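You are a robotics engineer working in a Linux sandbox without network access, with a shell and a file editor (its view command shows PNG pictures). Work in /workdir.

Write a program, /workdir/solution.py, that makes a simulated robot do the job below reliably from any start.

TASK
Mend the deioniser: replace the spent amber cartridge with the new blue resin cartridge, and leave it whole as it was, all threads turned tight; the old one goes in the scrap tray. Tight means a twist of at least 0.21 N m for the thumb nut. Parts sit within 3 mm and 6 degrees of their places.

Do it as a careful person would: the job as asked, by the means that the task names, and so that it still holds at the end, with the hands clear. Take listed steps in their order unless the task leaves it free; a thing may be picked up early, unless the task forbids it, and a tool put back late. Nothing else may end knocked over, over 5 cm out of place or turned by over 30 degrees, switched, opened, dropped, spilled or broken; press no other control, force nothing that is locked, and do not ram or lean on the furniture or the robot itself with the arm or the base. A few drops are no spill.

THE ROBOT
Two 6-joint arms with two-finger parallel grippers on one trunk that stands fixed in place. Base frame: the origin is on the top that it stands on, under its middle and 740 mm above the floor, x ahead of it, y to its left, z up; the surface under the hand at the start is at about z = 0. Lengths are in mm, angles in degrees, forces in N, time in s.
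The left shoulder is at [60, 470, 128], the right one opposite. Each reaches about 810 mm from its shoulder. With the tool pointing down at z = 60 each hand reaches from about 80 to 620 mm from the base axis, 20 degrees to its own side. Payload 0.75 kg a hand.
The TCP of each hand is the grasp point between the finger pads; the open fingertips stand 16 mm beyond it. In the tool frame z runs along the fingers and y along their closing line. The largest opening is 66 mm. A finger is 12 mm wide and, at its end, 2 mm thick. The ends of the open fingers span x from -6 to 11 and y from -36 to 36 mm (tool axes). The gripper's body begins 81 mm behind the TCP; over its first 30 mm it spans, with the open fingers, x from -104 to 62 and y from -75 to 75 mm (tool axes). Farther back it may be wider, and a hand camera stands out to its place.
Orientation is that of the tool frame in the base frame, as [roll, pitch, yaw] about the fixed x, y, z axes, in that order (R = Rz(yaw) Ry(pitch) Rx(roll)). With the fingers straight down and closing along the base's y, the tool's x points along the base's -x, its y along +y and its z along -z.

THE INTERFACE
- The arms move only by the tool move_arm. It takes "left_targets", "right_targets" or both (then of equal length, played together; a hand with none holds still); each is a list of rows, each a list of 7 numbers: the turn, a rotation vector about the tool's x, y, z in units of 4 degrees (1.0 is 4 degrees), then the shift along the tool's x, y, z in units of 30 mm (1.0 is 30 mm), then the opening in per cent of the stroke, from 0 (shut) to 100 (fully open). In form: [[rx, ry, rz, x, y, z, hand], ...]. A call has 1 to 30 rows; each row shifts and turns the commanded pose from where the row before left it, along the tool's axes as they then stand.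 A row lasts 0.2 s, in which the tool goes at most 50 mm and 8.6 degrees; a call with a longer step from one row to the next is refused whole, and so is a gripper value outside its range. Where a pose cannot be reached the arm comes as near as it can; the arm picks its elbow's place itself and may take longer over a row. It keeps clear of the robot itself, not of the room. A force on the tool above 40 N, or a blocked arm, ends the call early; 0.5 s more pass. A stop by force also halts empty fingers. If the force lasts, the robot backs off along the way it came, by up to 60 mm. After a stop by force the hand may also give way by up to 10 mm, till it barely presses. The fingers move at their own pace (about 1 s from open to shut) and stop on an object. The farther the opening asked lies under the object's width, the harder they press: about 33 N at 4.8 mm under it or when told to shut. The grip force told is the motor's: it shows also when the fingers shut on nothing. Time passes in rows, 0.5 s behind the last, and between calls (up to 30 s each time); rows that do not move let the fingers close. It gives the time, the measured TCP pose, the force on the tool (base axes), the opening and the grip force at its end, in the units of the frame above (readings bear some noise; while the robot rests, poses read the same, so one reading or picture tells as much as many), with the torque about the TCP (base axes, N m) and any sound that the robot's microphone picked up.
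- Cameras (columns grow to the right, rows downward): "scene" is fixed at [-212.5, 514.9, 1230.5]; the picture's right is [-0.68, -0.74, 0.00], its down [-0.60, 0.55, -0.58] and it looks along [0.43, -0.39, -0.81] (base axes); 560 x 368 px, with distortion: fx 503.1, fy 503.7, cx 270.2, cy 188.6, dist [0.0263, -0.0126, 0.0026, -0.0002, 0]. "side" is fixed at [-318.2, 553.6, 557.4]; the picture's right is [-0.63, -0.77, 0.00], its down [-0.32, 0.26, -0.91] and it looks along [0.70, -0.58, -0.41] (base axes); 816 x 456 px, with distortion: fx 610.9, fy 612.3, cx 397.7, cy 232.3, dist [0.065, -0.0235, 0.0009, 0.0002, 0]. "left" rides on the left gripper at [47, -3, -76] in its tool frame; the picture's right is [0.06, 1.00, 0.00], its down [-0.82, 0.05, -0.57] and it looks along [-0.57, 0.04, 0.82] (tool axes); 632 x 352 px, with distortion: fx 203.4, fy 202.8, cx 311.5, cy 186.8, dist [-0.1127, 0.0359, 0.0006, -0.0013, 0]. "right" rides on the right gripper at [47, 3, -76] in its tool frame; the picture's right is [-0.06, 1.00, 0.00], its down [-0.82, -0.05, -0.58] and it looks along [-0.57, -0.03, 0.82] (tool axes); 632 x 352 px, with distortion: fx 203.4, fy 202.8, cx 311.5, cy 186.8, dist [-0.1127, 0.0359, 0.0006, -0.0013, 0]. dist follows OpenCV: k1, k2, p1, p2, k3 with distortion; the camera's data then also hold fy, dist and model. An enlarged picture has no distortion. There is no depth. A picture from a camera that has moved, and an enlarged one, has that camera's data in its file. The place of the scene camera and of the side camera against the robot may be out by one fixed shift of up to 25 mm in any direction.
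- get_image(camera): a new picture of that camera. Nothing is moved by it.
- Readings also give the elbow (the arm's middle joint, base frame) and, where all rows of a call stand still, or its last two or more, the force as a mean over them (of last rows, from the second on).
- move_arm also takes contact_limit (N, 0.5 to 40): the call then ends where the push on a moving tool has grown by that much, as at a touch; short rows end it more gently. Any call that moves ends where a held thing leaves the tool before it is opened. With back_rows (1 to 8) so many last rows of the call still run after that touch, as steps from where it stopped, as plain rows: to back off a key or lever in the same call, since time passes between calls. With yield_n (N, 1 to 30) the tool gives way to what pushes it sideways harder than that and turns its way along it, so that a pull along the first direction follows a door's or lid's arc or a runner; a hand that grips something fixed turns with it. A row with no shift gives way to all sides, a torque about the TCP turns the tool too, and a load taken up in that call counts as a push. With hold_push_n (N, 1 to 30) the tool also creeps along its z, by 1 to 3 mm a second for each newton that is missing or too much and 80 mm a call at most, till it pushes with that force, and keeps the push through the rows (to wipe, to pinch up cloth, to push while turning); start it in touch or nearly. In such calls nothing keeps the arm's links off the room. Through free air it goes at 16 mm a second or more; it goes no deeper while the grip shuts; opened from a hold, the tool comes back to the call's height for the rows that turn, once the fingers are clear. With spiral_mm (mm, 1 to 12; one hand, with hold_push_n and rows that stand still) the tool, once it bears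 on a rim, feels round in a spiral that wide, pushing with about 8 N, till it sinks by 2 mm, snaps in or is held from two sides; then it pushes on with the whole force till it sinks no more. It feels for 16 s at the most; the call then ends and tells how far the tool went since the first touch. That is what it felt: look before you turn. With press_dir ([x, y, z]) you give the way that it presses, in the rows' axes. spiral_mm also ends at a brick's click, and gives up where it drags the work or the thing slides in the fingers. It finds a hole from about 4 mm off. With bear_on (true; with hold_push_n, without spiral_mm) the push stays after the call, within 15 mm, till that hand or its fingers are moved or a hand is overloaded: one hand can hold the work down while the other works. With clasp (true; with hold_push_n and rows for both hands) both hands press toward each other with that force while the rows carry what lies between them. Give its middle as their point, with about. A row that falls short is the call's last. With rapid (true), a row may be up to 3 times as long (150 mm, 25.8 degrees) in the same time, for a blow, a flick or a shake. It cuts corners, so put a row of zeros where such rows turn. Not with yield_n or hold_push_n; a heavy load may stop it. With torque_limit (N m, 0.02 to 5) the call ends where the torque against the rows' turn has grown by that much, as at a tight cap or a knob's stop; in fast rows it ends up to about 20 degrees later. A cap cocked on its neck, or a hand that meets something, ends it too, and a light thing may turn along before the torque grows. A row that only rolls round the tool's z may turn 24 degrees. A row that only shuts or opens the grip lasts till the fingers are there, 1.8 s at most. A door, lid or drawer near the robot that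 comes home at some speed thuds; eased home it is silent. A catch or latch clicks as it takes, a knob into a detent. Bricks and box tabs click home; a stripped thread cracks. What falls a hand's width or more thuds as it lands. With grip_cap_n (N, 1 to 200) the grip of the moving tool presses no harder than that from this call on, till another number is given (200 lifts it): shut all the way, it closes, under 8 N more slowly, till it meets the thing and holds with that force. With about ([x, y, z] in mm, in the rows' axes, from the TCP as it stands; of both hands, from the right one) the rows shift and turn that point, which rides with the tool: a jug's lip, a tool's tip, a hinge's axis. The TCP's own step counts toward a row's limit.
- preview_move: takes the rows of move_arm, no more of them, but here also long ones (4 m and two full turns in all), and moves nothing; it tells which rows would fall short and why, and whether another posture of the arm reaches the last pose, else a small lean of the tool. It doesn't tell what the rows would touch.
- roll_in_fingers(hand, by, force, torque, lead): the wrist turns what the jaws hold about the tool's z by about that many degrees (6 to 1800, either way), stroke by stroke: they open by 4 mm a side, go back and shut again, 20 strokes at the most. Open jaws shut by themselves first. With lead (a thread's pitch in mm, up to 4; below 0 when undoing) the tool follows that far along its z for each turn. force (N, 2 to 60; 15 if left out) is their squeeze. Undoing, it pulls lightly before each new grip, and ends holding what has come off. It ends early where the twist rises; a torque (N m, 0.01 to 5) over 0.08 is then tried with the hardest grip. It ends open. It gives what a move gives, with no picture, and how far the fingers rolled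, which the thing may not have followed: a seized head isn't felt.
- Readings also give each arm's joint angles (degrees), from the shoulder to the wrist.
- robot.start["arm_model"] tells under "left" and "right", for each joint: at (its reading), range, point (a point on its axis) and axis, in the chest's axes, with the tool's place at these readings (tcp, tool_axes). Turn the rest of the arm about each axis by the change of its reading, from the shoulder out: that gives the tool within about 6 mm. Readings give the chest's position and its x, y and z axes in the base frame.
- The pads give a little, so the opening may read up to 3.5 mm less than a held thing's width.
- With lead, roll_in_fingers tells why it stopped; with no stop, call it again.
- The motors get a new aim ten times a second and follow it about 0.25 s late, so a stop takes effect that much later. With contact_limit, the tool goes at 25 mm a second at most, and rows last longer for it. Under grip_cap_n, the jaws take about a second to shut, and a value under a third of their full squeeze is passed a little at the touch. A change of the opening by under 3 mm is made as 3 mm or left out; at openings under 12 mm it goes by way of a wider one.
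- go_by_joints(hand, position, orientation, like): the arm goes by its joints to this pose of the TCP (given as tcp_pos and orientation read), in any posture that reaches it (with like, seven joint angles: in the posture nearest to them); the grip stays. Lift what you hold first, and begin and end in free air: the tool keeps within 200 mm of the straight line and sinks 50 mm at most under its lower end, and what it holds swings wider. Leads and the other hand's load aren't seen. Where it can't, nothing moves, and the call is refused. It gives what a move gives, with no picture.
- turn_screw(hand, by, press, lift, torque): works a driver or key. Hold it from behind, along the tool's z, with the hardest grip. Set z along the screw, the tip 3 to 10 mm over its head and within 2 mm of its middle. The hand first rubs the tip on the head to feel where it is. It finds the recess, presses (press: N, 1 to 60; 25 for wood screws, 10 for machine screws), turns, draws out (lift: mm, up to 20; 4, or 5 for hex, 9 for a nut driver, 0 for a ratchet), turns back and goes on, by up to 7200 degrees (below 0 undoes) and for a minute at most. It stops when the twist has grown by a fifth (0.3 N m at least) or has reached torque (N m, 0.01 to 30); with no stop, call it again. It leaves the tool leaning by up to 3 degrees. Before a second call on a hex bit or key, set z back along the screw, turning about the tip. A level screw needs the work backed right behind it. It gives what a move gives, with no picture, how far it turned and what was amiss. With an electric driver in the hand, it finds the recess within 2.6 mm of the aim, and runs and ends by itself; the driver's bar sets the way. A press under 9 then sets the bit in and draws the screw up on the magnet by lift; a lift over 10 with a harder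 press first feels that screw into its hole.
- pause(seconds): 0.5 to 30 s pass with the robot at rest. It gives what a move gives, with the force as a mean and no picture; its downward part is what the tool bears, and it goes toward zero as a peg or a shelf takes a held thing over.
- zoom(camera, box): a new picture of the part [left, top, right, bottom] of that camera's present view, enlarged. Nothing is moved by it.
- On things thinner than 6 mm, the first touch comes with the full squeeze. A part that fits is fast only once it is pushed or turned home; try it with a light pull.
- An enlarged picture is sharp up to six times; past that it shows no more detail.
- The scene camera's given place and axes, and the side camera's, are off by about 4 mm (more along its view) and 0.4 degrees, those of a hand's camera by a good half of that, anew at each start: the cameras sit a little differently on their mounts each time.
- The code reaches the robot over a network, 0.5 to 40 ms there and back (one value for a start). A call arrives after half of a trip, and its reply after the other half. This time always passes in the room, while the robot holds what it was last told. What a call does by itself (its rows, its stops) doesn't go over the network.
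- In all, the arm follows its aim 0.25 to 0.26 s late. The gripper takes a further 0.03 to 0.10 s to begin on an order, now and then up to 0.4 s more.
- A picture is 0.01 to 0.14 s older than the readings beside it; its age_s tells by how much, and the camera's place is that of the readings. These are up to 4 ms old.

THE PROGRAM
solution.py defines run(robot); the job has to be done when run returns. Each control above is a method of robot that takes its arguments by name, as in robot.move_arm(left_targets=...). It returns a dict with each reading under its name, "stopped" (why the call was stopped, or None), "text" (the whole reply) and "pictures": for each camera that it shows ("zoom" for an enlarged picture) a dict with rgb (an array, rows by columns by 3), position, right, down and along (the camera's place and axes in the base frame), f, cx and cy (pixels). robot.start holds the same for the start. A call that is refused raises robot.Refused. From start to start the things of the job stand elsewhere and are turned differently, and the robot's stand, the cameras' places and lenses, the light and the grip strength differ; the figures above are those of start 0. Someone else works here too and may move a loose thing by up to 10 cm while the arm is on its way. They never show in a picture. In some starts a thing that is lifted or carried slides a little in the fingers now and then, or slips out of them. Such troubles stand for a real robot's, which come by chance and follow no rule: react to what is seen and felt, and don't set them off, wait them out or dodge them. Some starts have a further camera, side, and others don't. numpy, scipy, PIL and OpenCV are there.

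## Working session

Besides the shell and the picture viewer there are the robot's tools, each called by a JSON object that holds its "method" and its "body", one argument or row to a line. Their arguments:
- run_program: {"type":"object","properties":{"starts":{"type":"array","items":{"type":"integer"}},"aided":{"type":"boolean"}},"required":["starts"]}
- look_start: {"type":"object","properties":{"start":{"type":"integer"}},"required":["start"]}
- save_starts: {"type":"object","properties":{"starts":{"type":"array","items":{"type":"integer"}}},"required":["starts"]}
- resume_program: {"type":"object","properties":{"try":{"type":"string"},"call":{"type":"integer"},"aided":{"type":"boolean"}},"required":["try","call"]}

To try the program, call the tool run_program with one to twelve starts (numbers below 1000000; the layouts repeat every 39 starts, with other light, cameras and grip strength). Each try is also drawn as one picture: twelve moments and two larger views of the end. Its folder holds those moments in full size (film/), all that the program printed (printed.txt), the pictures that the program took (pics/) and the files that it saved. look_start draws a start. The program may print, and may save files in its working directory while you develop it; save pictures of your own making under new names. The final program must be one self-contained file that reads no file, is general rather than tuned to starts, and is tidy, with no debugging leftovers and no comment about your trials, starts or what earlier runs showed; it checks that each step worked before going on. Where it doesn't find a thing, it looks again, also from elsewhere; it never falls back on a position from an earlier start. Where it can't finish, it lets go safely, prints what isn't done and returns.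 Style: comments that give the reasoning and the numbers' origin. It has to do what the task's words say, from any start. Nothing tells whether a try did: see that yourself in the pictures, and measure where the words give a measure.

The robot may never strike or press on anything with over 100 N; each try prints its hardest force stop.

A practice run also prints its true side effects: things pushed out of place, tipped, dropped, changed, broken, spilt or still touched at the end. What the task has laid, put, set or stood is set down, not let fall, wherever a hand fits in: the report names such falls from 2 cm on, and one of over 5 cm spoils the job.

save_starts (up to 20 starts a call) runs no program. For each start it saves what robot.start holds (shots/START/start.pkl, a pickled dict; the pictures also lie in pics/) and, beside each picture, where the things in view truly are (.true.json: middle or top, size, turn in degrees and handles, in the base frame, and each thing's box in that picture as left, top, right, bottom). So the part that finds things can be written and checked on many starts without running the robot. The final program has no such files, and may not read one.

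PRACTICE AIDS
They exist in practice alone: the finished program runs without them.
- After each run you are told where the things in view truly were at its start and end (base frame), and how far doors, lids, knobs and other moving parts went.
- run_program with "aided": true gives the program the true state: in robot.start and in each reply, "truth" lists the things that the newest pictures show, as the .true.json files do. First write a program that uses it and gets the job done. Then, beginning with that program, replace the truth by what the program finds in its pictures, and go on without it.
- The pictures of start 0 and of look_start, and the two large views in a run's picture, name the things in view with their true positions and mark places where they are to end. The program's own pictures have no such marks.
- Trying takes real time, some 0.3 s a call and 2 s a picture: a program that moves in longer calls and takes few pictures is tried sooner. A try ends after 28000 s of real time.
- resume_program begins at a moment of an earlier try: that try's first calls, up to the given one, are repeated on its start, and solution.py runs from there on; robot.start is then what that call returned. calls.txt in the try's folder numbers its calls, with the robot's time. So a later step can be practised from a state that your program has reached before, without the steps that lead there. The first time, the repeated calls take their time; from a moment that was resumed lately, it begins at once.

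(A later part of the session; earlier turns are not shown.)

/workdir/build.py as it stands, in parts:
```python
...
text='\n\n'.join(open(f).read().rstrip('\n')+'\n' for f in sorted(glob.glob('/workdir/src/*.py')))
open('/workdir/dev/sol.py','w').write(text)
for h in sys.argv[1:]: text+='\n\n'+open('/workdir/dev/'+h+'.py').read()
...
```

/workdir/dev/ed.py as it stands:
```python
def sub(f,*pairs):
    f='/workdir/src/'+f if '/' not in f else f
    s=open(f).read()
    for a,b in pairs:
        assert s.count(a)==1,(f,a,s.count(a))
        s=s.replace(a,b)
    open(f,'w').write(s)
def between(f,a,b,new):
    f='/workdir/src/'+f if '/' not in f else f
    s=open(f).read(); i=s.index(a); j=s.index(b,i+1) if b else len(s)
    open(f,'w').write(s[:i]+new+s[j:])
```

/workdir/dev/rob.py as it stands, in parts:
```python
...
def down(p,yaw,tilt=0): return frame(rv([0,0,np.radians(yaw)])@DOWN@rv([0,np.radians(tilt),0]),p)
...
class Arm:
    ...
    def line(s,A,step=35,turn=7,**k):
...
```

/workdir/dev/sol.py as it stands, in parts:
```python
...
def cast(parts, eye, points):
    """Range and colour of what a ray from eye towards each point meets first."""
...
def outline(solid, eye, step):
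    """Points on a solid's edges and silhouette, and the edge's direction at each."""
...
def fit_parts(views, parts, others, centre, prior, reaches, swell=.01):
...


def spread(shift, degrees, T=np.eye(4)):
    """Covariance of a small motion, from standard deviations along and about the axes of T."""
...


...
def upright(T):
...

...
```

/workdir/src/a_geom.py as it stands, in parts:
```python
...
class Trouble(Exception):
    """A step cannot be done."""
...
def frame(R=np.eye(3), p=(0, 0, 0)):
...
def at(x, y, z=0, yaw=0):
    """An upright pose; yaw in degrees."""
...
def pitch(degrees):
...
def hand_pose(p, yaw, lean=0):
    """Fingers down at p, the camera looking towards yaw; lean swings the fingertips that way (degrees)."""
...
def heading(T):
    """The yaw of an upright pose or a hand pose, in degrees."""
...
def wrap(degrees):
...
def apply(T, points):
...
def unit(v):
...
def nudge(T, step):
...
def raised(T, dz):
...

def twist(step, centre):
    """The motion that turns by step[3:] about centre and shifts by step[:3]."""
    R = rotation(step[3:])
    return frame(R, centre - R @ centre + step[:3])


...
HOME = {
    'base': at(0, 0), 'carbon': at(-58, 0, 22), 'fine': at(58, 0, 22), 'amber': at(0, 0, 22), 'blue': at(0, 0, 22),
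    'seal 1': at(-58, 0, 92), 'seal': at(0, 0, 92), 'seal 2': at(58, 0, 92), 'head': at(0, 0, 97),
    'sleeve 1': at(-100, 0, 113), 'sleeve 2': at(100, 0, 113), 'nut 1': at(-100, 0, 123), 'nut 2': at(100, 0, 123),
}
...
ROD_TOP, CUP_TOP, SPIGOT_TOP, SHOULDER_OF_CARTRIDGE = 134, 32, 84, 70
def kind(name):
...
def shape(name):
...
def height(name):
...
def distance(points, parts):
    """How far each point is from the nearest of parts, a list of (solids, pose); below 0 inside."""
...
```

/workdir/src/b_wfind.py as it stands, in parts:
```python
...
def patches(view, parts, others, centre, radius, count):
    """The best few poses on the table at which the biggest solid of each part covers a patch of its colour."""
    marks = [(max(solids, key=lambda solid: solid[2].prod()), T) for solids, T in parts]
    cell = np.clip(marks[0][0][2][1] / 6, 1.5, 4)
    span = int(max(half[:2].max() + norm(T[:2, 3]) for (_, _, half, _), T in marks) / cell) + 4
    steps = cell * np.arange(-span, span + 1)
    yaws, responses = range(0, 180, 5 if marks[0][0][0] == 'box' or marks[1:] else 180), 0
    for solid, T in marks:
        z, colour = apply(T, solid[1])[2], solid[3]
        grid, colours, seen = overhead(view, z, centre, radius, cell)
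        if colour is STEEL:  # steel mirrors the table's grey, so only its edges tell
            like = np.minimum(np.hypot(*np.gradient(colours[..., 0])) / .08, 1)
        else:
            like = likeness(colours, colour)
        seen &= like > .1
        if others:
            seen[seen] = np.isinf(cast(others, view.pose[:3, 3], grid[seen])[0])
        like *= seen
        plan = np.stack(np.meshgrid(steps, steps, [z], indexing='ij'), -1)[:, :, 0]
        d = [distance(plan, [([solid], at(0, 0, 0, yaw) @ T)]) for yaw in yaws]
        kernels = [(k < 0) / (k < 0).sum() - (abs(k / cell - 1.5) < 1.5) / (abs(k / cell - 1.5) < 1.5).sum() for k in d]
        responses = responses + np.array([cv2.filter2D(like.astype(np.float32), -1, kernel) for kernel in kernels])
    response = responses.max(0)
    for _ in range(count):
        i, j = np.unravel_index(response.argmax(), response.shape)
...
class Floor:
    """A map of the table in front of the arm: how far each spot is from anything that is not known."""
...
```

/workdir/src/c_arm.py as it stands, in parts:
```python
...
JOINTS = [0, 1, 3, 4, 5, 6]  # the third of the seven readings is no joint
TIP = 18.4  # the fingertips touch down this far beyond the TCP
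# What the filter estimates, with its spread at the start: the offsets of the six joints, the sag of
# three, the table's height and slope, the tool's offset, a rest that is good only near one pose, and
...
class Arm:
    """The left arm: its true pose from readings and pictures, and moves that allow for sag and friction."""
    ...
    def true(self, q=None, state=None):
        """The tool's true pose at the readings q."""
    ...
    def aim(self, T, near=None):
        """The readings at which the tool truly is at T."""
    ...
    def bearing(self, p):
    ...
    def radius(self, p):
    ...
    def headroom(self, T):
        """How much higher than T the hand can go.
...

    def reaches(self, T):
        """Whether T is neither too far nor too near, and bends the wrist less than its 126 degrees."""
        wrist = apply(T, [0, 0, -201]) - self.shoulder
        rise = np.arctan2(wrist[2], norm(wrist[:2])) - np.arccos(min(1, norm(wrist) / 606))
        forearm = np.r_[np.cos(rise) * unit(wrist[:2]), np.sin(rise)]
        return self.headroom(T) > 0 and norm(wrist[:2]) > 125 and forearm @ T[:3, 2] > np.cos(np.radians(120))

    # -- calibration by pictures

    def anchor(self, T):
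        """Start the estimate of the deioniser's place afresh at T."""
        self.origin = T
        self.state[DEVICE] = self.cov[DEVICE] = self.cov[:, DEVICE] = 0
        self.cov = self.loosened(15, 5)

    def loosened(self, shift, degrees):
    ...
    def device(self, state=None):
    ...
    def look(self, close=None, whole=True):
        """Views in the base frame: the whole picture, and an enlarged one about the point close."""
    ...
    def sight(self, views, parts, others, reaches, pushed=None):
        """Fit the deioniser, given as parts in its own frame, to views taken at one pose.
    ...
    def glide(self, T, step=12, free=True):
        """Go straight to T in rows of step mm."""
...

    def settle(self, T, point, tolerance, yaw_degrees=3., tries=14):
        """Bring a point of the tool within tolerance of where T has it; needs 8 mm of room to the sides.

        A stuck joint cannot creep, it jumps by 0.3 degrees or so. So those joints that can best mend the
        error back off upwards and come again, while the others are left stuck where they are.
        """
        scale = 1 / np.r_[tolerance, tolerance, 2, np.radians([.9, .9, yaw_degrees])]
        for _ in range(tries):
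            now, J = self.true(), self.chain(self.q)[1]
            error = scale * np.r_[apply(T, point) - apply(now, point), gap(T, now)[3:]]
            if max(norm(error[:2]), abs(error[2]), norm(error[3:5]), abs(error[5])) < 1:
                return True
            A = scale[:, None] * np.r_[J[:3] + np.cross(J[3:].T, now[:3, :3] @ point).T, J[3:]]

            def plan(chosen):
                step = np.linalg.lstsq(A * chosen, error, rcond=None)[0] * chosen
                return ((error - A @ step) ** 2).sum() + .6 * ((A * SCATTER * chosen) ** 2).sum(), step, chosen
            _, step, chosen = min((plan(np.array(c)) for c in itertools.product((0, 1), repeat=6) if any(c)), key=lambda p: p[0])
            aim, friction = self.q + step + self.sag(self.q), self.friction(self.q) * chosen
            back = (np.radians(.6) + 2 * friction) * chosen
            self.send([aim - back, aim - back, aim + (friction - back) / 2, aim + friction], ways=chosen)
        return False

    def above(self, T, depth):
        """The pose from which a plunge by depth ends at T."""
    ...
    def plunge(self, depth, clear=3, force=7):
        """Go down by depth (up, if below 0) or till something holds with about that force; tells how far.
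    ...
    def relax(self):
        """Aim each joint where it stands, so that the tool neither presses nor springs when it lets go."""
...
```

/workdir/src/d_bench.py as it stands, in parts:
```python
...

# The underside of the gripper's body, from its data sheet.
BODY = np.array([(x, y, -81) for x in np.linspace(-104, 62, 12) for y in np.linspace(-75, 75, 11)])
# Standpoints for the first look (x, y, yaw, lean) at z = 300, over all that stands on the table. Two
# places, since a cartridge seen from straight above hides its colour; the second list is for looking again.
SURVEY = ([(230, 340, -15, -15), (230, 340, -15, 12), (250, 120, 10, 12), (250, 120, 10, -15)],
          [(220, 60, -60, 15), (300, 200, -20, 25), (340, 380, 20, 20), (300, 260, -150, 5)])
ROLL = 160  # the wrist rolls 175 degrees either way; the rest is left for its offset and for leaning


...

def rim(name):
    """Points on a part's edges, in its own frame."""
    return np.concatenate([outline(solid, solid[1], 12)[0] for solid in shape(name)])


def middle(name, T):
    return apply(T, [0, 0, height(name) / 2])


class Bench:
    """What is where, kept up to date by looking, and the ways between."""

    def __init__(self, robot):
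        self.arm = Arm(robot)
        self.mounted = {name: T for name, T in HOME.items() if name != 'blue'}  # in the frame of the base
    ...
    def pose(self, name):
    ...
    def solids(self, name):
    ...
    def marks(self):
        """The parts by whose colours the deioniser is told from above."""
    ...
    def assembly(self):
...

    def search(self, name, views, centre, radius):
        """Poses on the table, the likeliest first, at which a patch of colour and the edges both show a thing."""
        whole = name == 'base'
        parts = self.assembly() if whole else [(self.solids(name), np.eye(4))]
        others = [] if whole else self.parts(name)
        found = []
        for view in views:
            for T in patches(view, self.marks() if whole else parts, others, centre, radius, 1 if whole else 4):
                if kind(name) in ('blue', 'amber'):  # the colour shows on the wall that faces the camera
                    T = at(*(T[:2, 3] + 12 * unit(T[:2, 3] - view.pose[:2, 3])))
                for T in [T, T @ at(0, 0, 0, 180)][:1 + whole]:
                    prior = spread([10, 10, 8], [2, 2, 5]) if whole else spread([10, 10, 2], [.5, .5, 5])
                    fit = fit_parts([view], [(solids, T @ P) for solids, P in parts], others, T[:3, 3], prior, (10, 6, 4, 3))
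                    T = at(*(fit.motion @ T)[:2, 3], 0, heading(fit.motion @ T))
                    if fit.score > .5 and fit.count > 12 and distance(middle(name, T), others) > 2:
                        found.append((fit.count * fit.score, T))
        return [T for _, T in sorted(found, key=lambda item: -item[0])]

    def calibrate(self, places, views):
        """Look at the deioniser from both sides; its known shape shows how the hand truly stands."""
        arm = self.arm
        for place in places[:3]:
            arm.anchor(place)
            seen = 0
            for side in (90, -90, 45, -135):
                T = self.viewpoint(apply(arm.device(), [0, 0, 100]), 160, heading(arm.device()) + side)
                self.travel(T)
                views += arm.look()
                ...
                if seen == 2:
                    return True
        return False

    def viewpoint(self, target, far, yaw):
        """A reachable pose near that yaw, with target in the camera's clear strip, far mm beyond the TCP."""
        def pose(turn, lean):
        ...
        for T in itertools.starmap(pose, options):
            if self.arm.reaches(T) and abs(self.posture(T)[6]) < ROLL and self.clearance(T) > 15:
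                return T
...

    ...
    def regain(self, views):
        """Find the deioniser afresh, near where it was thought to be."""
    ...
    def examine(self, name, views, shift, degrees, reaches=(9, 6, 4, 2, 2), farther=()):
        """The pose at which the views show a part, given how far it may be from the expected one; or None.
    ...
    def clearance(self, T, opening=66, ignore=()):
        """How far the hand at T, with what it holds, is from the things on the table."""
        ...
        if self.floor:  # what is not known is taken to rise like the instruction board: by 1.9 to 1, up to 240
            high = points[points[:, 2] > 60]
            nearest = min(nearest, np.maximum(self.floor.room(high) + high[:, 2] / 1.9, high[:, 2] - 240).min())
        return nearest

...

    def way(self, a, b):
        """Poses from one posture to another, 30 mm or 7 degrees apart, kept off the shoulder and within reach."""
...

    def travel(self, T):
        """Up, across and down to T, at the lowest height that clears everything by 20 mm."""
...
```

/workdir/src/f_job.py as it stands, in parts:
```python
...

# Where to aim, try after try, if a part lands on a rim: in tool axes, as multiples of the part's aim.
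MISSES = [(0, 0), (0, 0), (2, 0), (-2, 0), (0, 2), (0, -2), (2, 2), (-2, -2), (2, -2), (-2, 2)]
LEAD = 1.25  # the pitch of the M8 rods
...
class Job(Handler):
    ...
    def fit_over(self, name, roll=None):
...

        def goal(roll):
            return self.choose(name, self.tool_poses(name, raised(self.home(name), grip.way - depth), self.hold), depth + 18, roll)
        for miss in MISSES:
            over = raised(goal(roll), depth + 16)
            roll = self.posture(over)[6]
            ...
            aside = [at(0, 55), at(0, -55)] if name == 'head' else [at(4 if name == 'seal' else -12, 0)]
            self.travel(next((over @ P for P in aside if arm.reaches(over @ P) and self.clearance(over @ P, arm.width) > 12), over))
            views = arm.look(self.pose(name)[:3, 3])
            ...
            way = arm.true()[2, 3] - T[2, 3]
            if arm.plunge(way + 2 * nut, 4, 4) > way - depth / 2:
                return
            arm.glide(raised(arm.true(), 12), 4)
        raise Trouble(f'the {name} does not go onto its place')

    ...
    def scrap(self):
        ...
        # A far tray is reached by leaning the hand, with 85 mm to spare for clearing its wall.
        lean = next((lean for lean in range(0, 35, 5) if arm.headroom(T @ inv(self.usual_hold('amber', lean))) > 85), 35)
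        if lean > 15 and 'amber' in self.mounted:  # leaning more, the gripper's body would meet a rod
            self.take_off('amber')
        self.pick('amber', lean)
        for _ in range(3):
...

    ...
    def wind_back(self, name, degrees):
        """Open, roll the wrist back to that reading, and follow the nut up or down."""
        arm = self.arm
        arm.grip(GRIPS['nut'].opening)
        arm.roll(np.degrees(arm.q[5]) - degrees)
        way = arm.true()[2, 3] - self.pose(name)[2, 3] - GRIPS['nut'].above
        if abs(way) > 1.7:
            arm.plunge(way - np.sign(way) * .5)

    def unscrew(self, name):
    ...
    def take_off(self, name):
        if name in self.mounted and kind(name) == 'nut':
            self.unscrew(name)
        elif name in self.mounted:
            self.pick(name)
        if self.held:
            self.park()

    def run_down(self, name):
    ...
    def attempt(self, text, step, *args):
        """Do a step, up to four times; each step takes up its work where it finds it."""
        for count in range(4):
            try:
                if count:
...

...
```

View /workdir/v/g.png

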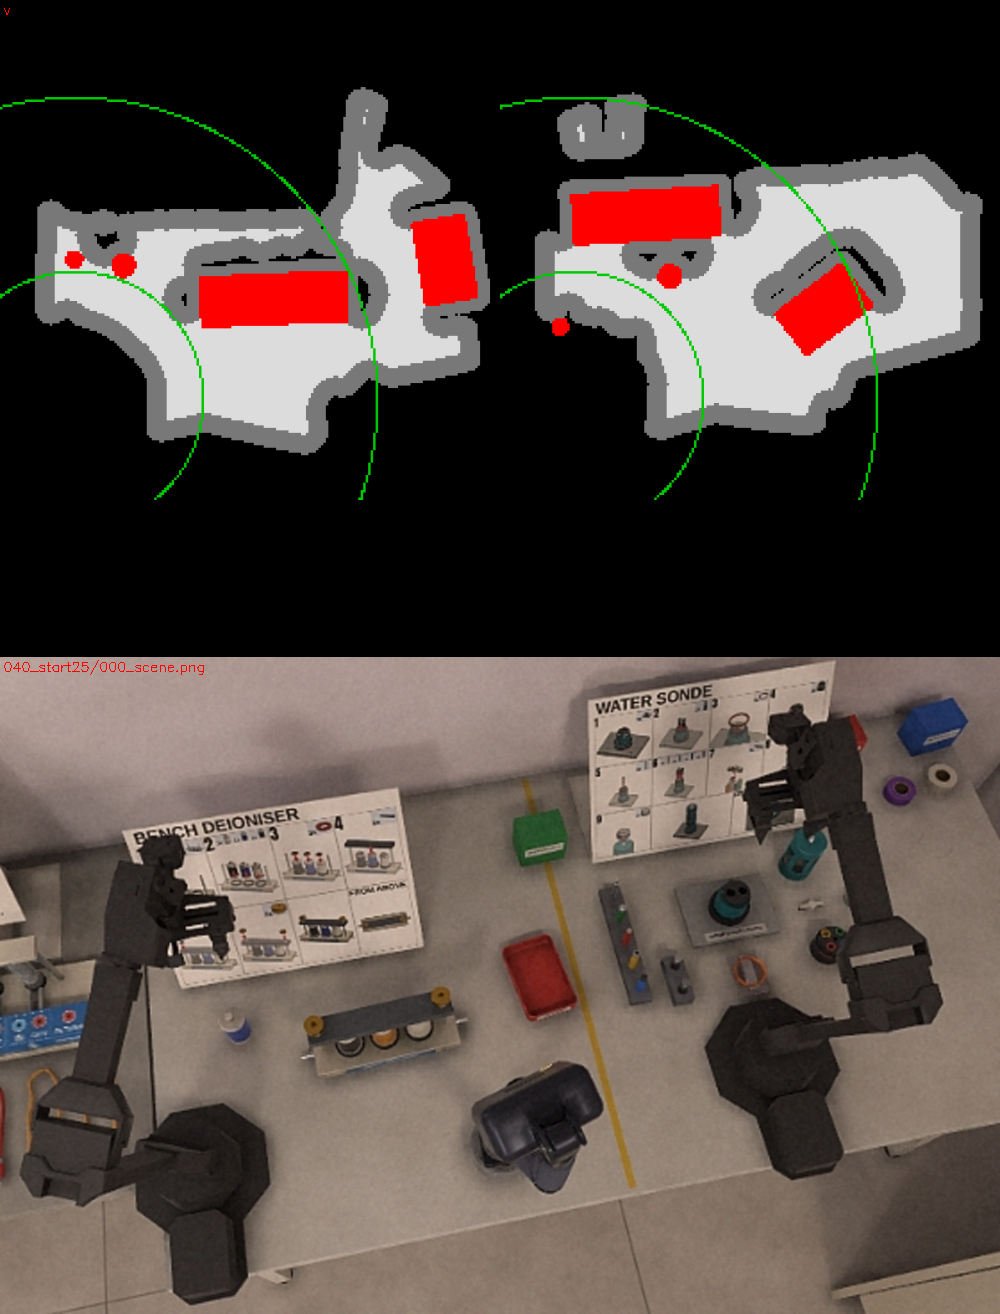

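```bash
cd /workdir && mkdir -p dev/bak && cp -r src dev/bak/src_040 && cat > src/e_job.py <<'EOF'
# ---------------------------------------------------------------- handling

# How each part is handled. above: the TCP's height over its underside, so that the fingertips hold its
# widest band and stay off what it stands on. along: where it lies along the tool's x; the pads' tips are
# centred at 3.7, but a nut has to be on the roll axis. way: how far it goes down its rod or spigot, or
# into its cup. aim: about half of the play that it has there.
Grip = namedtuple('Grip', 'above along width opening force way aim')
GRIPS = {'nut': Grip(21.5, 0, 30, 52, 20, 11, .6), 'sleeve': Grip(20.3, 3.5, 19.6, 38, 15, 21, .7),
         'seal': Grip(19, 3.7, 27, 36, 18, 14, .4), 'head': Grip(21, 2, 41.6, 62, 40, 37, .6),
         'amber': Grip(62, 2, 40, 56, 25, 10, .8), 'blue': Grip(62, 2, 40, 60, 25, 10, .8)}
# What a part touches in the deioniser; the fingers cannot keep away from these.
NEIGHBOURS = {'nut': ('sleeve 1', 'sleeve 2', 'head'), 'sleeve': ('head', 'base'), 'seal': ('amber', 'blue'),
              'head': ('amber', 'blue', 'seal'), 'amber': (), 'blue': ('base',)}
# The tilts at which a fallen part can come to rest and look different.
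TILTS = {'nut': (0, 90, 180), 'sleeve': (0, 90), 'amber': (0, 90), 'blue': (0, 90)}
# A part is tipped by a quarter turn from this lean of the hand to 90 degrees less. At both, the lowest
# corner of the gripper's body is about as high as the TCP.
TIPPING = 52


def grip_of(name):
    return GRIPS[kind(name)]


def usual_hold(name, lean=0):
    return inv(hand_pose([0, 0, grip_of(name).above], 0, lean) @ at(-grip_of(name).along, 0))


def by_faces(hold):
    """Whether a part's axis lies along the closing line."""
    return abs(hold[1, 2]) > .7


def slant(hold):
    """The hand's lean at which a part in that hold is upright."""
    return np.degrees(np.arctan2(-hold[0, 2], -hold[2, 2]))


def tool_poses(name, T, hold):
    """The hand's poses that have a part at T with that hold, over the turns that leave a standing part alike."""
    turns = [0] if abs(T[2, 2]) < .7 else [0, 180] if name == 'head' else range(0, 360, 15)
    return [T @ at(0, 0, 0, turn) @ inv(hold) for turn in turns]


def pinches(name, T, leans, turns):
    """Hand poses on the thickest piece of a part that lies anyhow, with the fingertips 2 mm or more off the ground."""
    _, centre, half, _ = max(shape(name), key=lambda solid: solid[2].prod())
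    yaw = heading(T) if abs(T[2, 2]) > .7 else np.degrees(np.arctan2(-T[1, 2], -T[0, 2]))
    poses = []
    for lean, turn in itertools.product(leans, turns):
        P = hand_pose(apply(T, centre), yaw + turn, lean) @ at(-3.7, 0, -12 if half[0] < 19 else -4)
        poses.append(raised(P, max(0, 2 + extent(name, T)[0] - tips(P))))
    return poses


def grasps(name, T, lean):
    """The grasps that give the usual hold on an upright part, or else those from which it can be tipped towards upright."""
    if T[2, 2] > .7:
        return tool_poses(name, T, usual_hold(name, lean))
    return pinches(name, T, [TIPPING], range(0, 360, 30) if T[2, 2] < -.7 else [0])


def other_grasps(name, T):
    """Grasps that will do to get a part out of a corner; a thin one on its rim can be taken by its faces too."""
    if name == 'head' or abs(T[2, 2]) < .7:
        return pinches(name, T, (0, 15, -15, 30, -30), range(0, 360, 90 if kind(name) in ('nut', 'sleeve') else 180))
    return pinches(name, T, (0, 15, -15, 30, -30), range(0, 360, 30))


class Handler(Bench):
    """Picking parts up and setting them down."""

    def room(self, name, T, lift):
        """The clearance, up to 25, of the open hand at T on a part; far below 0 if it cannot get there and lift."""
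        if not (self.reaches(T) and self.reaches(raised(T, lift))):
            return -np.inf
        ignore = (name,) if name in self.loose else (name, *NEIGHBOURS[kind(name)])
        return min(self.clearance(T, grip_of(name).opening, ignore), 25)

    def choose(self, name, poses, lift, roll=None):
        """Of the poses, the one nearest to roll; without it, the one with most room and little leaning and rolling."""
        now = self.posture(self.arm.true())[6]

        def merit(T):
            room, posture = self.room(name, T, lift), self.posture(T)
            if roll is not None and room > -np.inf:
                return -abs(posture[6] - roll)
            return room - 15 * norm(posture[3:6]) - abs(posture[6] - now) / 100
        T = max(poses, key=merit)
        if merit(T) == -np.inf:
            raise Trouble(f'the {name} is out of reach')
        return T

    # -- keeping track

    def note(self, name, T):
        if name in self.mounted:
            self.mounted[name] = inv(self.arm.device()) @ T
        else:
            self.loose[name] = T

    def locate(self, name, views=None):
        """Look at a part from where the hand is and note its place; False if it is not about where it was."""
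        T = self.pose(name)
        views = views or self.arm.look(None if name == 'tray' else middle(name, T))
        if name in self.loose:
            around = [at(x, y) @ T for x, y in itertools.product((0, -11, 11), repeat=2) if x or y]
            T = self.examine(name, views, [5, 5, .5], [.3, .3, 4], farther=around)
        else:  # it can be off its place by its play alone
            T = self.examine(name, views, [1, 1, .3], [.2, .2, .5], (4, 2, 2)) if self.sight(views) else None
        if T is not None:
            self.note(name, levelled(T))
        return T is not None

    def perched(self, name, views=None):
        """Look whether a part is on its rod or spigot or in its cup, at whatever height, and note where."""
        views = views or self.arm.look(middle(name, self.arm.device() @ HOME[name]))
        self.mounted[name] = HOME[name]
        if not self.sight(views):
            return False
        higher = [raised(self.pose(name), dz) for dz in range(6, grip_of(name).way, 6)]
        T = self.examine(name, views, [1, 1, 3], [2, 2, 1], farther=higher)
        if T is not None:
            self.note(name, T)
        return T is not None

    def seek_base(self):
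        """Find the deioniser again. The picture is wide enough for all of it if it lies across."""
        arm = self.arm
        for side in (90, -90, 45):
            self.travel(self.viewpoint(apply(arm.device(), [0, 0, 100]), 160, heading(arm.device()) + side))
            views = arm.look()
            if self.sight(views) or self.regain(views):
                return
        raise Trouble('the deioniser was not found again')

    def seek(self, name):
        """A part is not where it was: look on its place if it was there, then around, then all over the table."""
        arm, centre = self.arm, self.pose(name)[:3, 3] * [1, 1, 0]
        if name in self.mounted:
            self.seek_base()
            for side in (90, -90):
                self.travel(self.viewpoint(middle(name, self.pose(name)), 70, heading(arm.device()) + side))
                if self.perched(name):
                    return
            del self.mounted[name]
            self.loose[name] = at(*centre)
        # It may lie on the table, on the base or on the head.
        levels = (0,) if name in ('tray', 'head') else (0, 22, 113)
        rests = [raised(laid(name, pitch(tilt)), level) for tilt in TILTS.get(kind(name), [0]) for level in levels]
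        around = [self.viewpoint(centre, 230, arm.bearing(centre) + turn) for turn in (0, 120, -120)]
        refuted = []
        for standpoint in around + [hand_pose([x, y, 300], yaw, lean) for x, y, yaw, lean in SURVEY[0] + SURVEY[1]]:
            self.travel(standpoint)
            for T in self.search(name, arm.look(), Floor.CENTRE, Floor.RADIUS, rests):
                place = middle(name, T)
                if self.floor.room(place) > -50 and all(norm(place - other) > 30 for other in refuted):
                    self.loose[name] = T
                    if name == 'tray' or self.identify(name, rests):
                        return
                    refuted.append(place)
                    break
        raise Trouble(f'the {name} was not found again')

    def identify(self, name, rests):
        """Look from near by whether a part is where a far look suggests, and how it lies."""
        arm, place = self.arm, middle(name, self.pose(name))
        try:
            self.travel(self.viewpoint(place, 160 if name == 'head' else 90 + height(name) / 2, arm.bearing(place)))
        except Trouble:
            return False
        views = arm.look(None if name == 'head' else place)[-1:]
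        found = self.search(name, views, place[:2], 60, rests, .62)
        if found:
            self.loose[name] = found[0]
        return bool(found)

    # -- taking

    def approach(self, name, lean=0, roll=None):
        """Bring the open fingers down beside a part."""
        arm, grip = self.arm, grip_of(name)
        for _ in range(5):
            before = self.pose(name)
            low, top = extent(name, before)
            top = min(top, low + SHOULDER_OF_CARTRIDGE) + 4  # the fingers come down from 4 mm over its full width
            poses = grasps(name, before, lean)
            lift = top - tips(poses[0]) + 6
            if (lean or name in self.loose) and max(self.room(name, T, lift) for T in poses) < 6:
                poses += other_grasps(name, before)
            grasp = self.choose(name, poses, lift, roll)
            depth = top - tips(grasp)
            over = raised(grasp @ at(0, 0, -25), depth)
            over = raised(over, min(0, arm.headroom(over)))
            self.travel(over)
            arm.grip(grip.opening)
            if not self.locate(name):
                self.seek(name)
                continue
            grasp = levelled(self.pose(name)) @ inv(levelled(before)) @ grasp
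            start = arm.above(grasp, depth)
            arm.glide(start)
            arm.settle(start, PADS, .8 if kind(name) in ('nut', 'seal') else 1.3, 1.5, 6)
            way = arm.true()[2, 3] - grasp[2, 3]
            if arm.plunge(way, way - 1.5, 4) > way - 2.5:
                arm.relax()
                return
            arm.glide(over)
        raise Trouble(f'the fingers do not get round the {name}')

    def holding(self, name):
        width = height(name) if by_faces(inv(self.arm.true()) @ self.pose(name)) else grip_of(name).width
        return abs(self.arm.width - width + 1) < 3  # the pads give about 1 mm

    def close_on(self, name, force):
        self.arm.grip(0, force)
        self.arm.relax()
        if not self.holding(name):
            raise Trouble(f'the {name} is not between the fingers')

    def take(self, name, hold):
        """Note a part as held, where the shut fingers must have it."""
        self.held, self.hold = name, at(0, -middle(name, hold)[1]) @ hold
        self.mounted.pop(name, None)
        self.loose.pop(name, None)

    def lift(self, name, lean):
        arm, grip = self.arm, grip_of(name)
        self.approach(name, lean)
        # A seal that no spigot keeps round is squashed by 0.35 mm per N.
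        self.close_on(name, 2 if name == 'seal' and self.pose(name)[2, 3] < 40 else grip.force)
        way = grip.way + 10 if name in self.mounted else 20
        self.take(name, inv(arm.true()) @ self.pose(name))
        # One picture cannot tell a shift across from a shift down. Now the height is known, so it shows the first.
        T = self.examine(name, arm.look(middle(name, self.pose(name)), name == 'head'), [1.5, .4, .3], [.5, .5, 1], (5, 3, 2, 2))
        if T is not None:
            self.hold = inv(arm.true()) @ T
        arm.glide(raised(arm.true(), way), 4, free=False)
        self.check_hold()

    def pick(self, name, lean=0):
        """Get the usual hold on a part. One that lies askew or in a corner goes by way of free table."""
        for _ in range(6):
            if self.held != name:
                self.lift(name, lean)
            if abs(slant(self.hold) - lean) < 10 and not by_faces(self.hold):
                return
            self.park(lean)
        raise Trouble(f'the {name} does not come upright')

    def check_hold(self, views=None):
        """See how far the part has slid and swung between the fingers; False if the pictures do not tell."""
        name, T = self.held, self.pose(self.held)
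        if not self.holding(name):
            raise Trouble(f'the {name} slipped out')
        views = views or self.arm.look(middle(name, T), name == 'head')
        slid = [raised(T, -dz) for dz in (4, 8, 12, 17, 22, 28, -5) if dz < height(name)]
        T = self.examine(name, views, [.15, .3, 3], [.7, 1.5, 1], farther=slid)
        if T is None:
            T = self.examine(name, views, [2, .4, 3], [.7, 8, 1], farther=slid)
        if T is not None:
            self.hold = inv(self.arm.true()) @ T
        return T is not None

    # -- setting down

    def let_go(self, name):
        arm = self.arm
        arm.relax()
        arm.grip(grip_of(name).opening)
        self.held = None
        arm.glide(raised(arm.true(), min(min(height(name), 40) + 20, arm.headroom(arm.true()))), 8)

    def spot(self, name, hold, lean=0, keep=()):
        """A pose on free table, as upright as the hold allows, at which a part can be left and taken again.

        It is near the middle of the arm's reach and clear of the parts keep.
        """
        arm, others = self.arm, self.parts(self.held) + list(keep)
        leans = [0] if by_faces(hold) else wrap(slant(hold) + np.array([0, 90, -90, 180]))
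        rest = laid(name, hand_pose([0, 0, 0], 0, next(a for a in leans if TIPPING - 100 < a < TIPPING + 8)) @ hold)
        cells = self.floor.grid[::3, ::3].reshape(-1, 3)
        cells = cells[(abs(arm.radius(cells) - 345) < 140) & (self.floor.room(cells) > 16)]
        ends = [(x, 0, 8) for x in np.linspace(-95, 95, 7)] if name == 'head' else [(0, 0, 8)]
        rated = []
        for yaw in range(0, 180, 15 if name == 'head' else 180):
            points = cells[:, None] + apply(at(0, 0, 0, yaw), ends)
            room = np.minimum(self.floor.room(points), distance(points, others) - 15).min(1)
            rated += [(min(r, 50) - abs(arm.radius(p) - 320) / 15, at(*p, yaw))
                      for r, p in zip(room, cells) if r > (30 if height(name) > 40 else 16)]
        best, most = None, 6
        for _, place in sorted(rated, key=lambda item: -item[0])[::len(rated) // 120 + 1]:
            for turn in range(0, 360, 180 if name == 'head' else 45):
                T = place @ at(0, 0, 0, turn) @ rest
                room = self.room(name, T @ inv(hold), 20)
                if room > most:
                    room = min(room, max(self.room(name, P, 40) for P in grasps(name, T, lean)[::1 if name == 'head' else 3]))
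                if room > 18:
                    return T
                if room > most:
                    best, most = T, room
        if best is None:
            raise Trouble(f'there is no free place for the {name}')
        return best

    def set_down(self, T, lift=20):
        """Set the held part down at T."""
        arm, name = self.arm, self.held
        goal = self.choose(name, tool_poses(name, T, self.hold), lift)
        self.travel(raised(goal, lift))
        sure = self.check_hold()
        goal = raised(goal, extent(name, T)[0] - extent(name, goal @ self.hold)[0])
        if sure:
            arm.glide(arm.above(goal, 8))
        arm.plunge(arm.true()[2, 3] - goal[2, 3] + 6, 7, 4)
        self.loose[name] = at(*middle(name, self.pose(name))[:2], extent(name, T)[0]) @ laid(name, self.pose(name))
        self.let_go(name)

    def park(self, lean=0):
        """Set the held part on free table; the small ones leave room for the head."""
        keep = []
        if 'head' in self.mounted and 'amber' in self.mounted:
            keep.append((shape('head'), self.spot('head', usual_hold('head'))))
        self.set_down(self.spot(self.held, self.hold, lean, keep))
EOF
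cat > /tmp/e4.py <<'EOF'
import sys,re; sys.path.insert(0,'/workdir/dev')
from ed import *
sub('a_geom.py',('''def twist(step''','''def levelled(T):
    """T with its z axis set exactly up, down or level, whichever is nearest."""
    axis = T[:3, 2]
    rest = unit(axis * ([0, 0, 1] if abs(axis[2]) > .7 else [1, 1, 0]))
    return nudge(T, np.r_[0, 0, 0, unit(np.cross(axis, rest)) * np.arccos(min(1, axis @ rest))])


def twist(step'''))
sub('b_wfind.py',("""    yaws, responses = range(0, 180, 5 if marks[0][0][0] == 'box' or marks[1:] else 180), 0
""","""    yaws = range(0, 180, 5 if marks[0][0][0] == 'box' or marks[1:] else 30 if abs(marks[0][1][2, 2]) < .7 else 180)
    responses = 0
"""),("max(half[:2].max() + norm(T[:2, 3]) for (_, _, half, _), T in marks)","max(half.max() + norm(apply(T, c)[:2]) for (_, c, half, _), T in marks)"),
("seen[seen] = np.isinf(cast(others, view.pose[:3, 3], grid[seen])[0])","seen[seen] = cast(others, view.pose[:3, 3], grid[seen])[0] > norm(grid[seen] - view.pose[:3, 3], axis=1) + half_depth"),
("+ half_depth","+ 3"))
between('c_arm.py',"    def reaches(self","    # -- calibration",'''    def reaches(self, T):
        """Whether T is neither too far nor too near, and within the wrist's ranges.

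        The wrist bends by 126 degrees at most. It has to stay bent downwards: straight, it would flip over.
        """
        wrist = apply(T, [0, 0, -201]) - self.shoulder
        rise = np.arctan2(wrist[2], norm(wrist[:2])) - np.arccos(min(1, norm(wrist) / 606))
        x, y = unit(wrist[:2])
        forearm = np.array([x * np.cos(rise), y * np.cos(rise), np.sin(rise)])
        hinge = np.cross(forearm, T[:3, 2])
        return (self.headroom(T) > 0 and norm(wrist[:2]) > 125 and forearm @ T[:3, 2] > np.cos(np.radians(120))
                and hinge @ [-y, x, 0] > .15 and unit(hinge) @ T[:3, 1] > np.cos(np.radians(ROLL)))

''')
sub('c_arm.py',("TIP = 18.4  # the fingertips touch down this far beyond the TCP\n","""PADS = np.array([0, 0, 12.])  # where the pads take a small part, in tool axes
ROLL = 160  # the wrist rolls 175 degrees either way; the rest is left for its offset and for corrections
"""))
sub('d_bench.py',("ROLL = 160  # the wrist rolls 175 degrees either way; the rest is left for its offset and for leaning\n",""),
("""# The underside of the gripper's body, from its data sheet.
BODY = np.array([(x, y, -81) for x in np.linspace(-104, 62, 12) for y in np.linspace(-75, 75, 11)])
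""","""# The underside of the gripper's body and its rim 30 mm farther back, from the data sheet, and the wrist.
BODY = np.array([(x, y, z) for x in np.linspace(-104, 62, 12) for y in np.linspace(-75, 75, 11) for z in (-81, -111)
                 if z == -81 or x in (-104, 62) or abs(y) == 75]
                + list(itertools.product((-50, 50), (-50, 0, 50), (-145, -175, -205))))
"""),
('''def rim(name):
    """Points on a part's edges, in its own frame."""
    return np.concatenate([outline(solid, solid[1], 12)[0] for solid in shape(name)])
''','''def tips(T):
    """The height of the lowest point of the fingertips, which touch down 18.4 mm beyond the TCP."""
    return apply(T, [(8.6, 0, 18.4), (-1.2, 0, 18.4)])[:, 2].min()


def rim(name, step=12):
    """Points on a part's edges, in its own frame."""
    return np.concatenate([outline(solid, solid[1], step)[0] for solid in shape(name)])


def extent(name, T):
    """The heights of a part's lowest and highest point."""
    z = apply(T, rim(name, 3))[:, 2]
    return z.min(), z.max()
'''),
('''    return apply(T, [0, 0, height(name) / 2])
''','''    return apply(T, [0, 0, height(name) / 2])


def laid(name, T):
    """The pose in which a part turned like T comes to rest on the table, with its middle over the origin."""
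    T = levelled(T)
    return at(*-middle(name, T)[:2], -extent(name, T)[0]) @ T
'''),
("if self.arm.reaches(T) and abs(self.posture(T)[6]) < ROLL and self.clearance(T) > 15:","if self.reaches(T) and self.clearance(T) > 15:"),
("""            high = points[points[:, 2] > 60]
""","""            high = points[(points[:, 2] > 60) | (np.arange(len(points)) < len(BODY))]
"""),
('''    def way(self, a, b):''','''    def reaches(self, T):
        return self.arm.reaches(T) and abs(self.posture(T)[6]) < ROLL

    def way(self, a, b):'''))
between('d_bench.py',"    def search(self","    def calibrate(self",'''    def search(self, name, views, centre, radius, rests=(np.eye(4),), least=.5):
        """Poses, the likeliest first, at which a patch of colour and the edges both show a thing in one of rests."""
        whole = name == 'base'
        others = [] if whole else self.parts(name)
        prior = spread([10, 10, 8], [2, 2, 5]) if whole else spread([10, 10, 1], [.5, .5, 10])
        found = []
        for view, rest in itertools.product(views, rests):
            parts = self.assembly() if whole else [(self.solids(name), rest)]
            for place in patches(view, self.marks() if whole else parts, others, centre, radius, 1 if whole else 4):
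                if kind(name) in ('blue', 'amber') and rest[2, 2] > .7:  # the colour shows on the wall that faces the camera
                    place = at(*(place[:2, 3] + 12 * unit(place[:2, 3] - view.pose[:2, 3])))
                if not (whole or self.borne(name, place @ rest)):
                    continue
                for turn in range(0, 360, 180 if whole else 30 if abs(rest[2, 2]) < .7 else 360):
                    T = place @ at(0, 0, 0, turn)
                    fit = fit_parts([view], [(solids, T @ P) for solids, P in parts], others, T[:3, 3], prior, (10, 6, 4, 3))
                    T = at(*(fit.motion @ T)[:2, 3], 0, heading(fit.motion @ T)) @ rest
                    if fit.score > least and fit.count > 12 and (whole or self.borne(name, T)):
                        found.append((fit.count * fit.score, T))
        return [T for _, T in sorted(found, key=lambda item: -item[0])]

    def borne(self, name, T):
        """Whether a part at T is outside of the others, with the table or one of them under it."""
        others, point, low = self.parts(name), middle(name, T), extent(name, T)[0]
        return distance(point, others) > 2 and (low < 5 or distance(np.r_[point[:2], low - 6], others) < 3)

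''')
s=open('/workdir/src/f_job.py').read().replace('self.tool_poses','tool_poses').replace('self.usual_hold','usual_hold'); open('/workdir/src/f_job.py','w').write(s)
sub('f_job.py',("""# Where to aim, try after try, if a part lands on a rim: in tool axes, as multiples of the part's aim.
MISSES = [(0, 0), (0, 0), (2, 0),""","""# Where to aim, try after try, if a part seems to land on a rim: in tool axes, as multiples of the part's
# aim. The second is meant to miss; it shows how high the rim is, better than the arm's calibration does.
MISSES = [(0, 0), (0, 6), (0, 0), (2, 0),"""),
("""        for miss in MISSES:
""","""        highest = -np.inf
        for miss in MISSES:
"""),
("""            if arm.plunge(way + 2 * nut, 4, 4) > way - depth / 2:
                return
""","""            if arm.plunge(way + 2 * nut, 4, 4) > way - depth / 2 or arm.true()[2, 3] < highest - .6 * depth:
                return
            highest = max(highest, arm.true()[2, 3])
"""),
("if arm.reaches(over @ P) and","if self.reaches(over @ P) and"),
("""        if lean > 15 and 'amber' in self.mounted:  # leaning more, the gripper's body would meet a rod
            self.take_off('amber')
""",""),
('''        """Open, roll the wrist back to that reading, and follow the nut up or down."""''','''        """Open, roll the wrist back to that reading, and follow the nut up or down.

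        Each stroke leaves the soft wrist a little askew, so the hand is also set straight over the rod again.
        """'''),
("""        way = arm.true()[2, 3] - self.pose(name)[2, 3] - GRIPS['nut'].above
        if abs(way) > 1.7:
            arm.plunge(way - np.sign(way) * .5)
""","""        arm.settle(hand_pose(self.pose(name)[:3, 3] + [0, 0, GRIPS['nut'].above], heading(arm.true())), PADS, 2.5, 10, 3, 1.5)
"""),
("""        if name in self.mounted and kind(name) == 'nut':
            self.unscrew(name)
        elif name in self.mounted:
            self.pick(name)
        if self.held:
            self.park()
""","""        if name in self.mounted and kind(name) == 'nut':
            self.unscrew(name)
        self.pick(name)
        self.park()
"""),
("for count in range(4):\n            try","for count in range(6):\n            try"),("up to four times","up to six times"))
sub('c_arm.py',("yaw_degrees=3., tries=14):","yaw_degrees, tries, tilt_degrees=.9):"),("np.radians([.9, .9, yaw_degrees])","np.radians([tilt_degrees, tilt_degrees, yaw_degrees])"))
EOF
python /tmp/e4.py; grep -n "TIP\b\|upright(" src/*.py; python build.py h; cat > dev/t7.py <<'EOF'
import pickle,sys,glob,time,numpy as np
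sys.path.insert(0,'/workdir/dev'); from sol import *
np.set_printoptions(precision=0,suppress=True,linewidth=200)
def load(f):
    n,i,c,d=pickle.load(open(f,'rb')); j=Job.__new__(Job); j.__dict__=d; a=Arm.__new__(Arm); a.__dict__=d['arm']; j.arm=a
    fl=Floor.__new__(Floor); fl.__dict__=d['floor']; j.floor=fl; return j
if __name__=='__main__':
  seen=set()
  for f in sorted(glob.glob('/workdir/runs/0[3-9]*/step01.pkl'))[::-1]:
    s=f.split('start')[1].split('/')[0]
    if s in seen or int(f.split('/')[3][:3])<35: continue
    seen.add(s); j=load(f); out=[]; t=time.time()
    try:
        for name in ('nut 1','nut 2','sleeve 1','sleeve 2','head'):
            r0=max(j.room(name,T,30) for T in grasps(name,j.pose(name),0))
            j.take(name,usual_hold(name))
            keep=[(shape('head'),j.spot('head',usual_hold('head')))] if 'head' in j.mounted else []
            T=j.spot(name,j.hold,0,keep); j.held=None; j.loose[name]=T; out.append('%.0f'%r0)
        out.append('|')
        out+=['%.0f'%max(j.room(n,T,30) for T in grasps(n,j.pose(n),0)) for n in list(j.loose)+['seal','amber'] if n!='tray']
        out.append('| tip')
        for name in ('blue','nut 1'):
            P=j.pose(name)
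            for tilt in (90,180)[:1+(name!='blue')]:
                T=laid(name,pitch(tilt))
                for G in (other_grasps(name,T)[0],grasps(name,T,0)[0]):
                    j.take(name,inv(G)@T)
                    try: S=j.spot(name,j.hold); out.append('%.0f/%d'%(min(j.room(name,S@inv(j.hold),20),max(j.room(name,Q,40) for Q in grasps(name,S,0))),np.degrees(np.arccos(S[2,2].clip(-1,1)))+.5))
                    except Trouble: out.append('NONE')
            j.held=None; j.loose[name]=P
    except Trouble as e: out.append(str(e))
    print(s,*out,'%.0fs'%(time.time()-t))
EOF
python dev/t7.py
```

```text
src/b_vis.py:11:FINGERTIP = np.array([(15, 16.3, -15), (8.6, 1.9, 17.1), (8, -.07, 17.1), (-1.15, -.14, 17.05), (-12.6, 3.06, -14.4)])
src/b_vis.py:140:        corners = (FINGERTIP + [0, view.width / 2, 0]) * [1, side, 1]
1773 lines
27 22 22 25 25 25 | 25 25 25 25 25 25 25 17 | tip 13/90 20/0 14/90 18/0 13/180 8/90 14s
25 22 22 25 25 25 | 25 19 25 18 21 19 25 17 | tip 18/90 25/0 NONE 11/0 NONE NONE 18s
23 22 22 25 25 25 | 25 25 25 21 24 25 25 17 | tip 22/90 20/0 24/90 21/0 18/180 7/90 8s
10 22 22 25 25 25 | 24 25 25 23 18 25 25 17 | tip 21/90 25/0 21/90 25/0 25/180 23/90 4s
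9 22 22 25 25 25 | 25 25 25 25 25 25 25 17 | tip 18/90 20/0 20/90 25/0 17/180 NONE 19s
8 22 22 25 25 25 | 25 22 22 25 25 20 25 17 | tip 14/90 20/0 17/90 18/0 18/180 15/90 22s
3 22 22 25 25 25 | 25 19 23 25 25 25 25 17 | tip 17/90 20/0 11/90 20/0 19/180 NONE 17s
2 22 22 25 25 25 | 25 25 25 25 25 25 25 17 | tip 24/90 25/0 20/90 25/0 25/180 6/90 9s
17 22 22 25 25 25 | 25 25 25 22 25 25 25 17 | tip 25/90 20/0 18/90 19/0 25/180 18/90 5s
15 22 22 25 25 25 | 25 25 25 25 25 23 25 17 | tip 16/90 25/0 20/90 22/0 18/180 15/90 12s
14 22 22 25 25 25 | 25 25 25 25 20 25 25 17 | tip 20/90 20/0 18/90 25/0 25/180 25/90 5s
13 22 22 25 25 25 | 25 25 25 25 25 25 25 17 | tip 25/90 20/0 17/90 20/0 23/180 10/90 17s
12 22 22 25 25 25 | 25 25 25 25 25 25 25 17 | tip 18/90 20/0 22/90 22/0 21/180 NONE 14s
11 22 22 25 25 25 | 25 25 25 25 25 25 25 17 | tip 25/90 23/0 25/90 25/0 25/180 NONE 15s
5 22 22 25 25 25 | 25 25 25 25 25 25 25 17 | tip 19/90 25/0 25/90 25/0 25/180 20/90 5s
19 22 22 25 25 25 | 25 24 25 25 25 25 25 17 | tip 20/90 20/0 20/90 23/0 19/180 NONE 10s
16 22 22 25 25 25 | 25 25 25 25 19 25 25 17 | tip 20/90 20/0 25/90 23/0 25/180 20/90 5s
1 22 22 25 25 25 | 25 25 25 25 25 25 25 17 | tip 23/90 21/0 22/90 22/0 18/180 NONE 11s
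```

```bash
cd /workdir; ls; ls src dev; wc -l src/*.py dev/h.py; cat dev/cfg.json; cat build.py
```

```text
build.py
dev
grid.py
ls_starts.py
mont.py
pics
runs
shots
solution.py
src
start0
v
dev:
__pycache__
arm0.py
ba.py
bak
cfg.json
e_job_v1.py
ed.py
fing.py
h.py
h_survey.py
lv.sh
o1.py
o2.py
off.py
rob.py
sol.py
t1.py
t2.py
t3.py
t4.py
t5.py
t6.py
t7.py
tri.py
truths.pkl
vis.py
x1.py
x2.py
x3.py

src:
a_geom.py
b_vis.py
b_wfind.py
c_arm.py
d_bench.py
e_job.py
f_job.py
  163 src/a_geom.py
  221 src/b_vis.py
   74 src/b_wfind.py
  335 src/c_arm.py
  243 src/d_bench.py
  324 src/e_job.py
  301 src/f_job.py
  103 dev/h.py
 1764 total
{"draw":0}
import sys,glob
text='\n\n'.join(open(f).read().rstrip('\n')+'\n' for f in sorted(glob.glob('/workdir/src/*.py')))
open('/workdir/dev/sol.py','w').write(text)
for h in sys.argv[1:]: text+='\n\n'+open('/workdir/dev/'+h+'.py').read()
open('/workdir/solution.py','w').write(text)
print(len(text.split('\n')),'lines')
```

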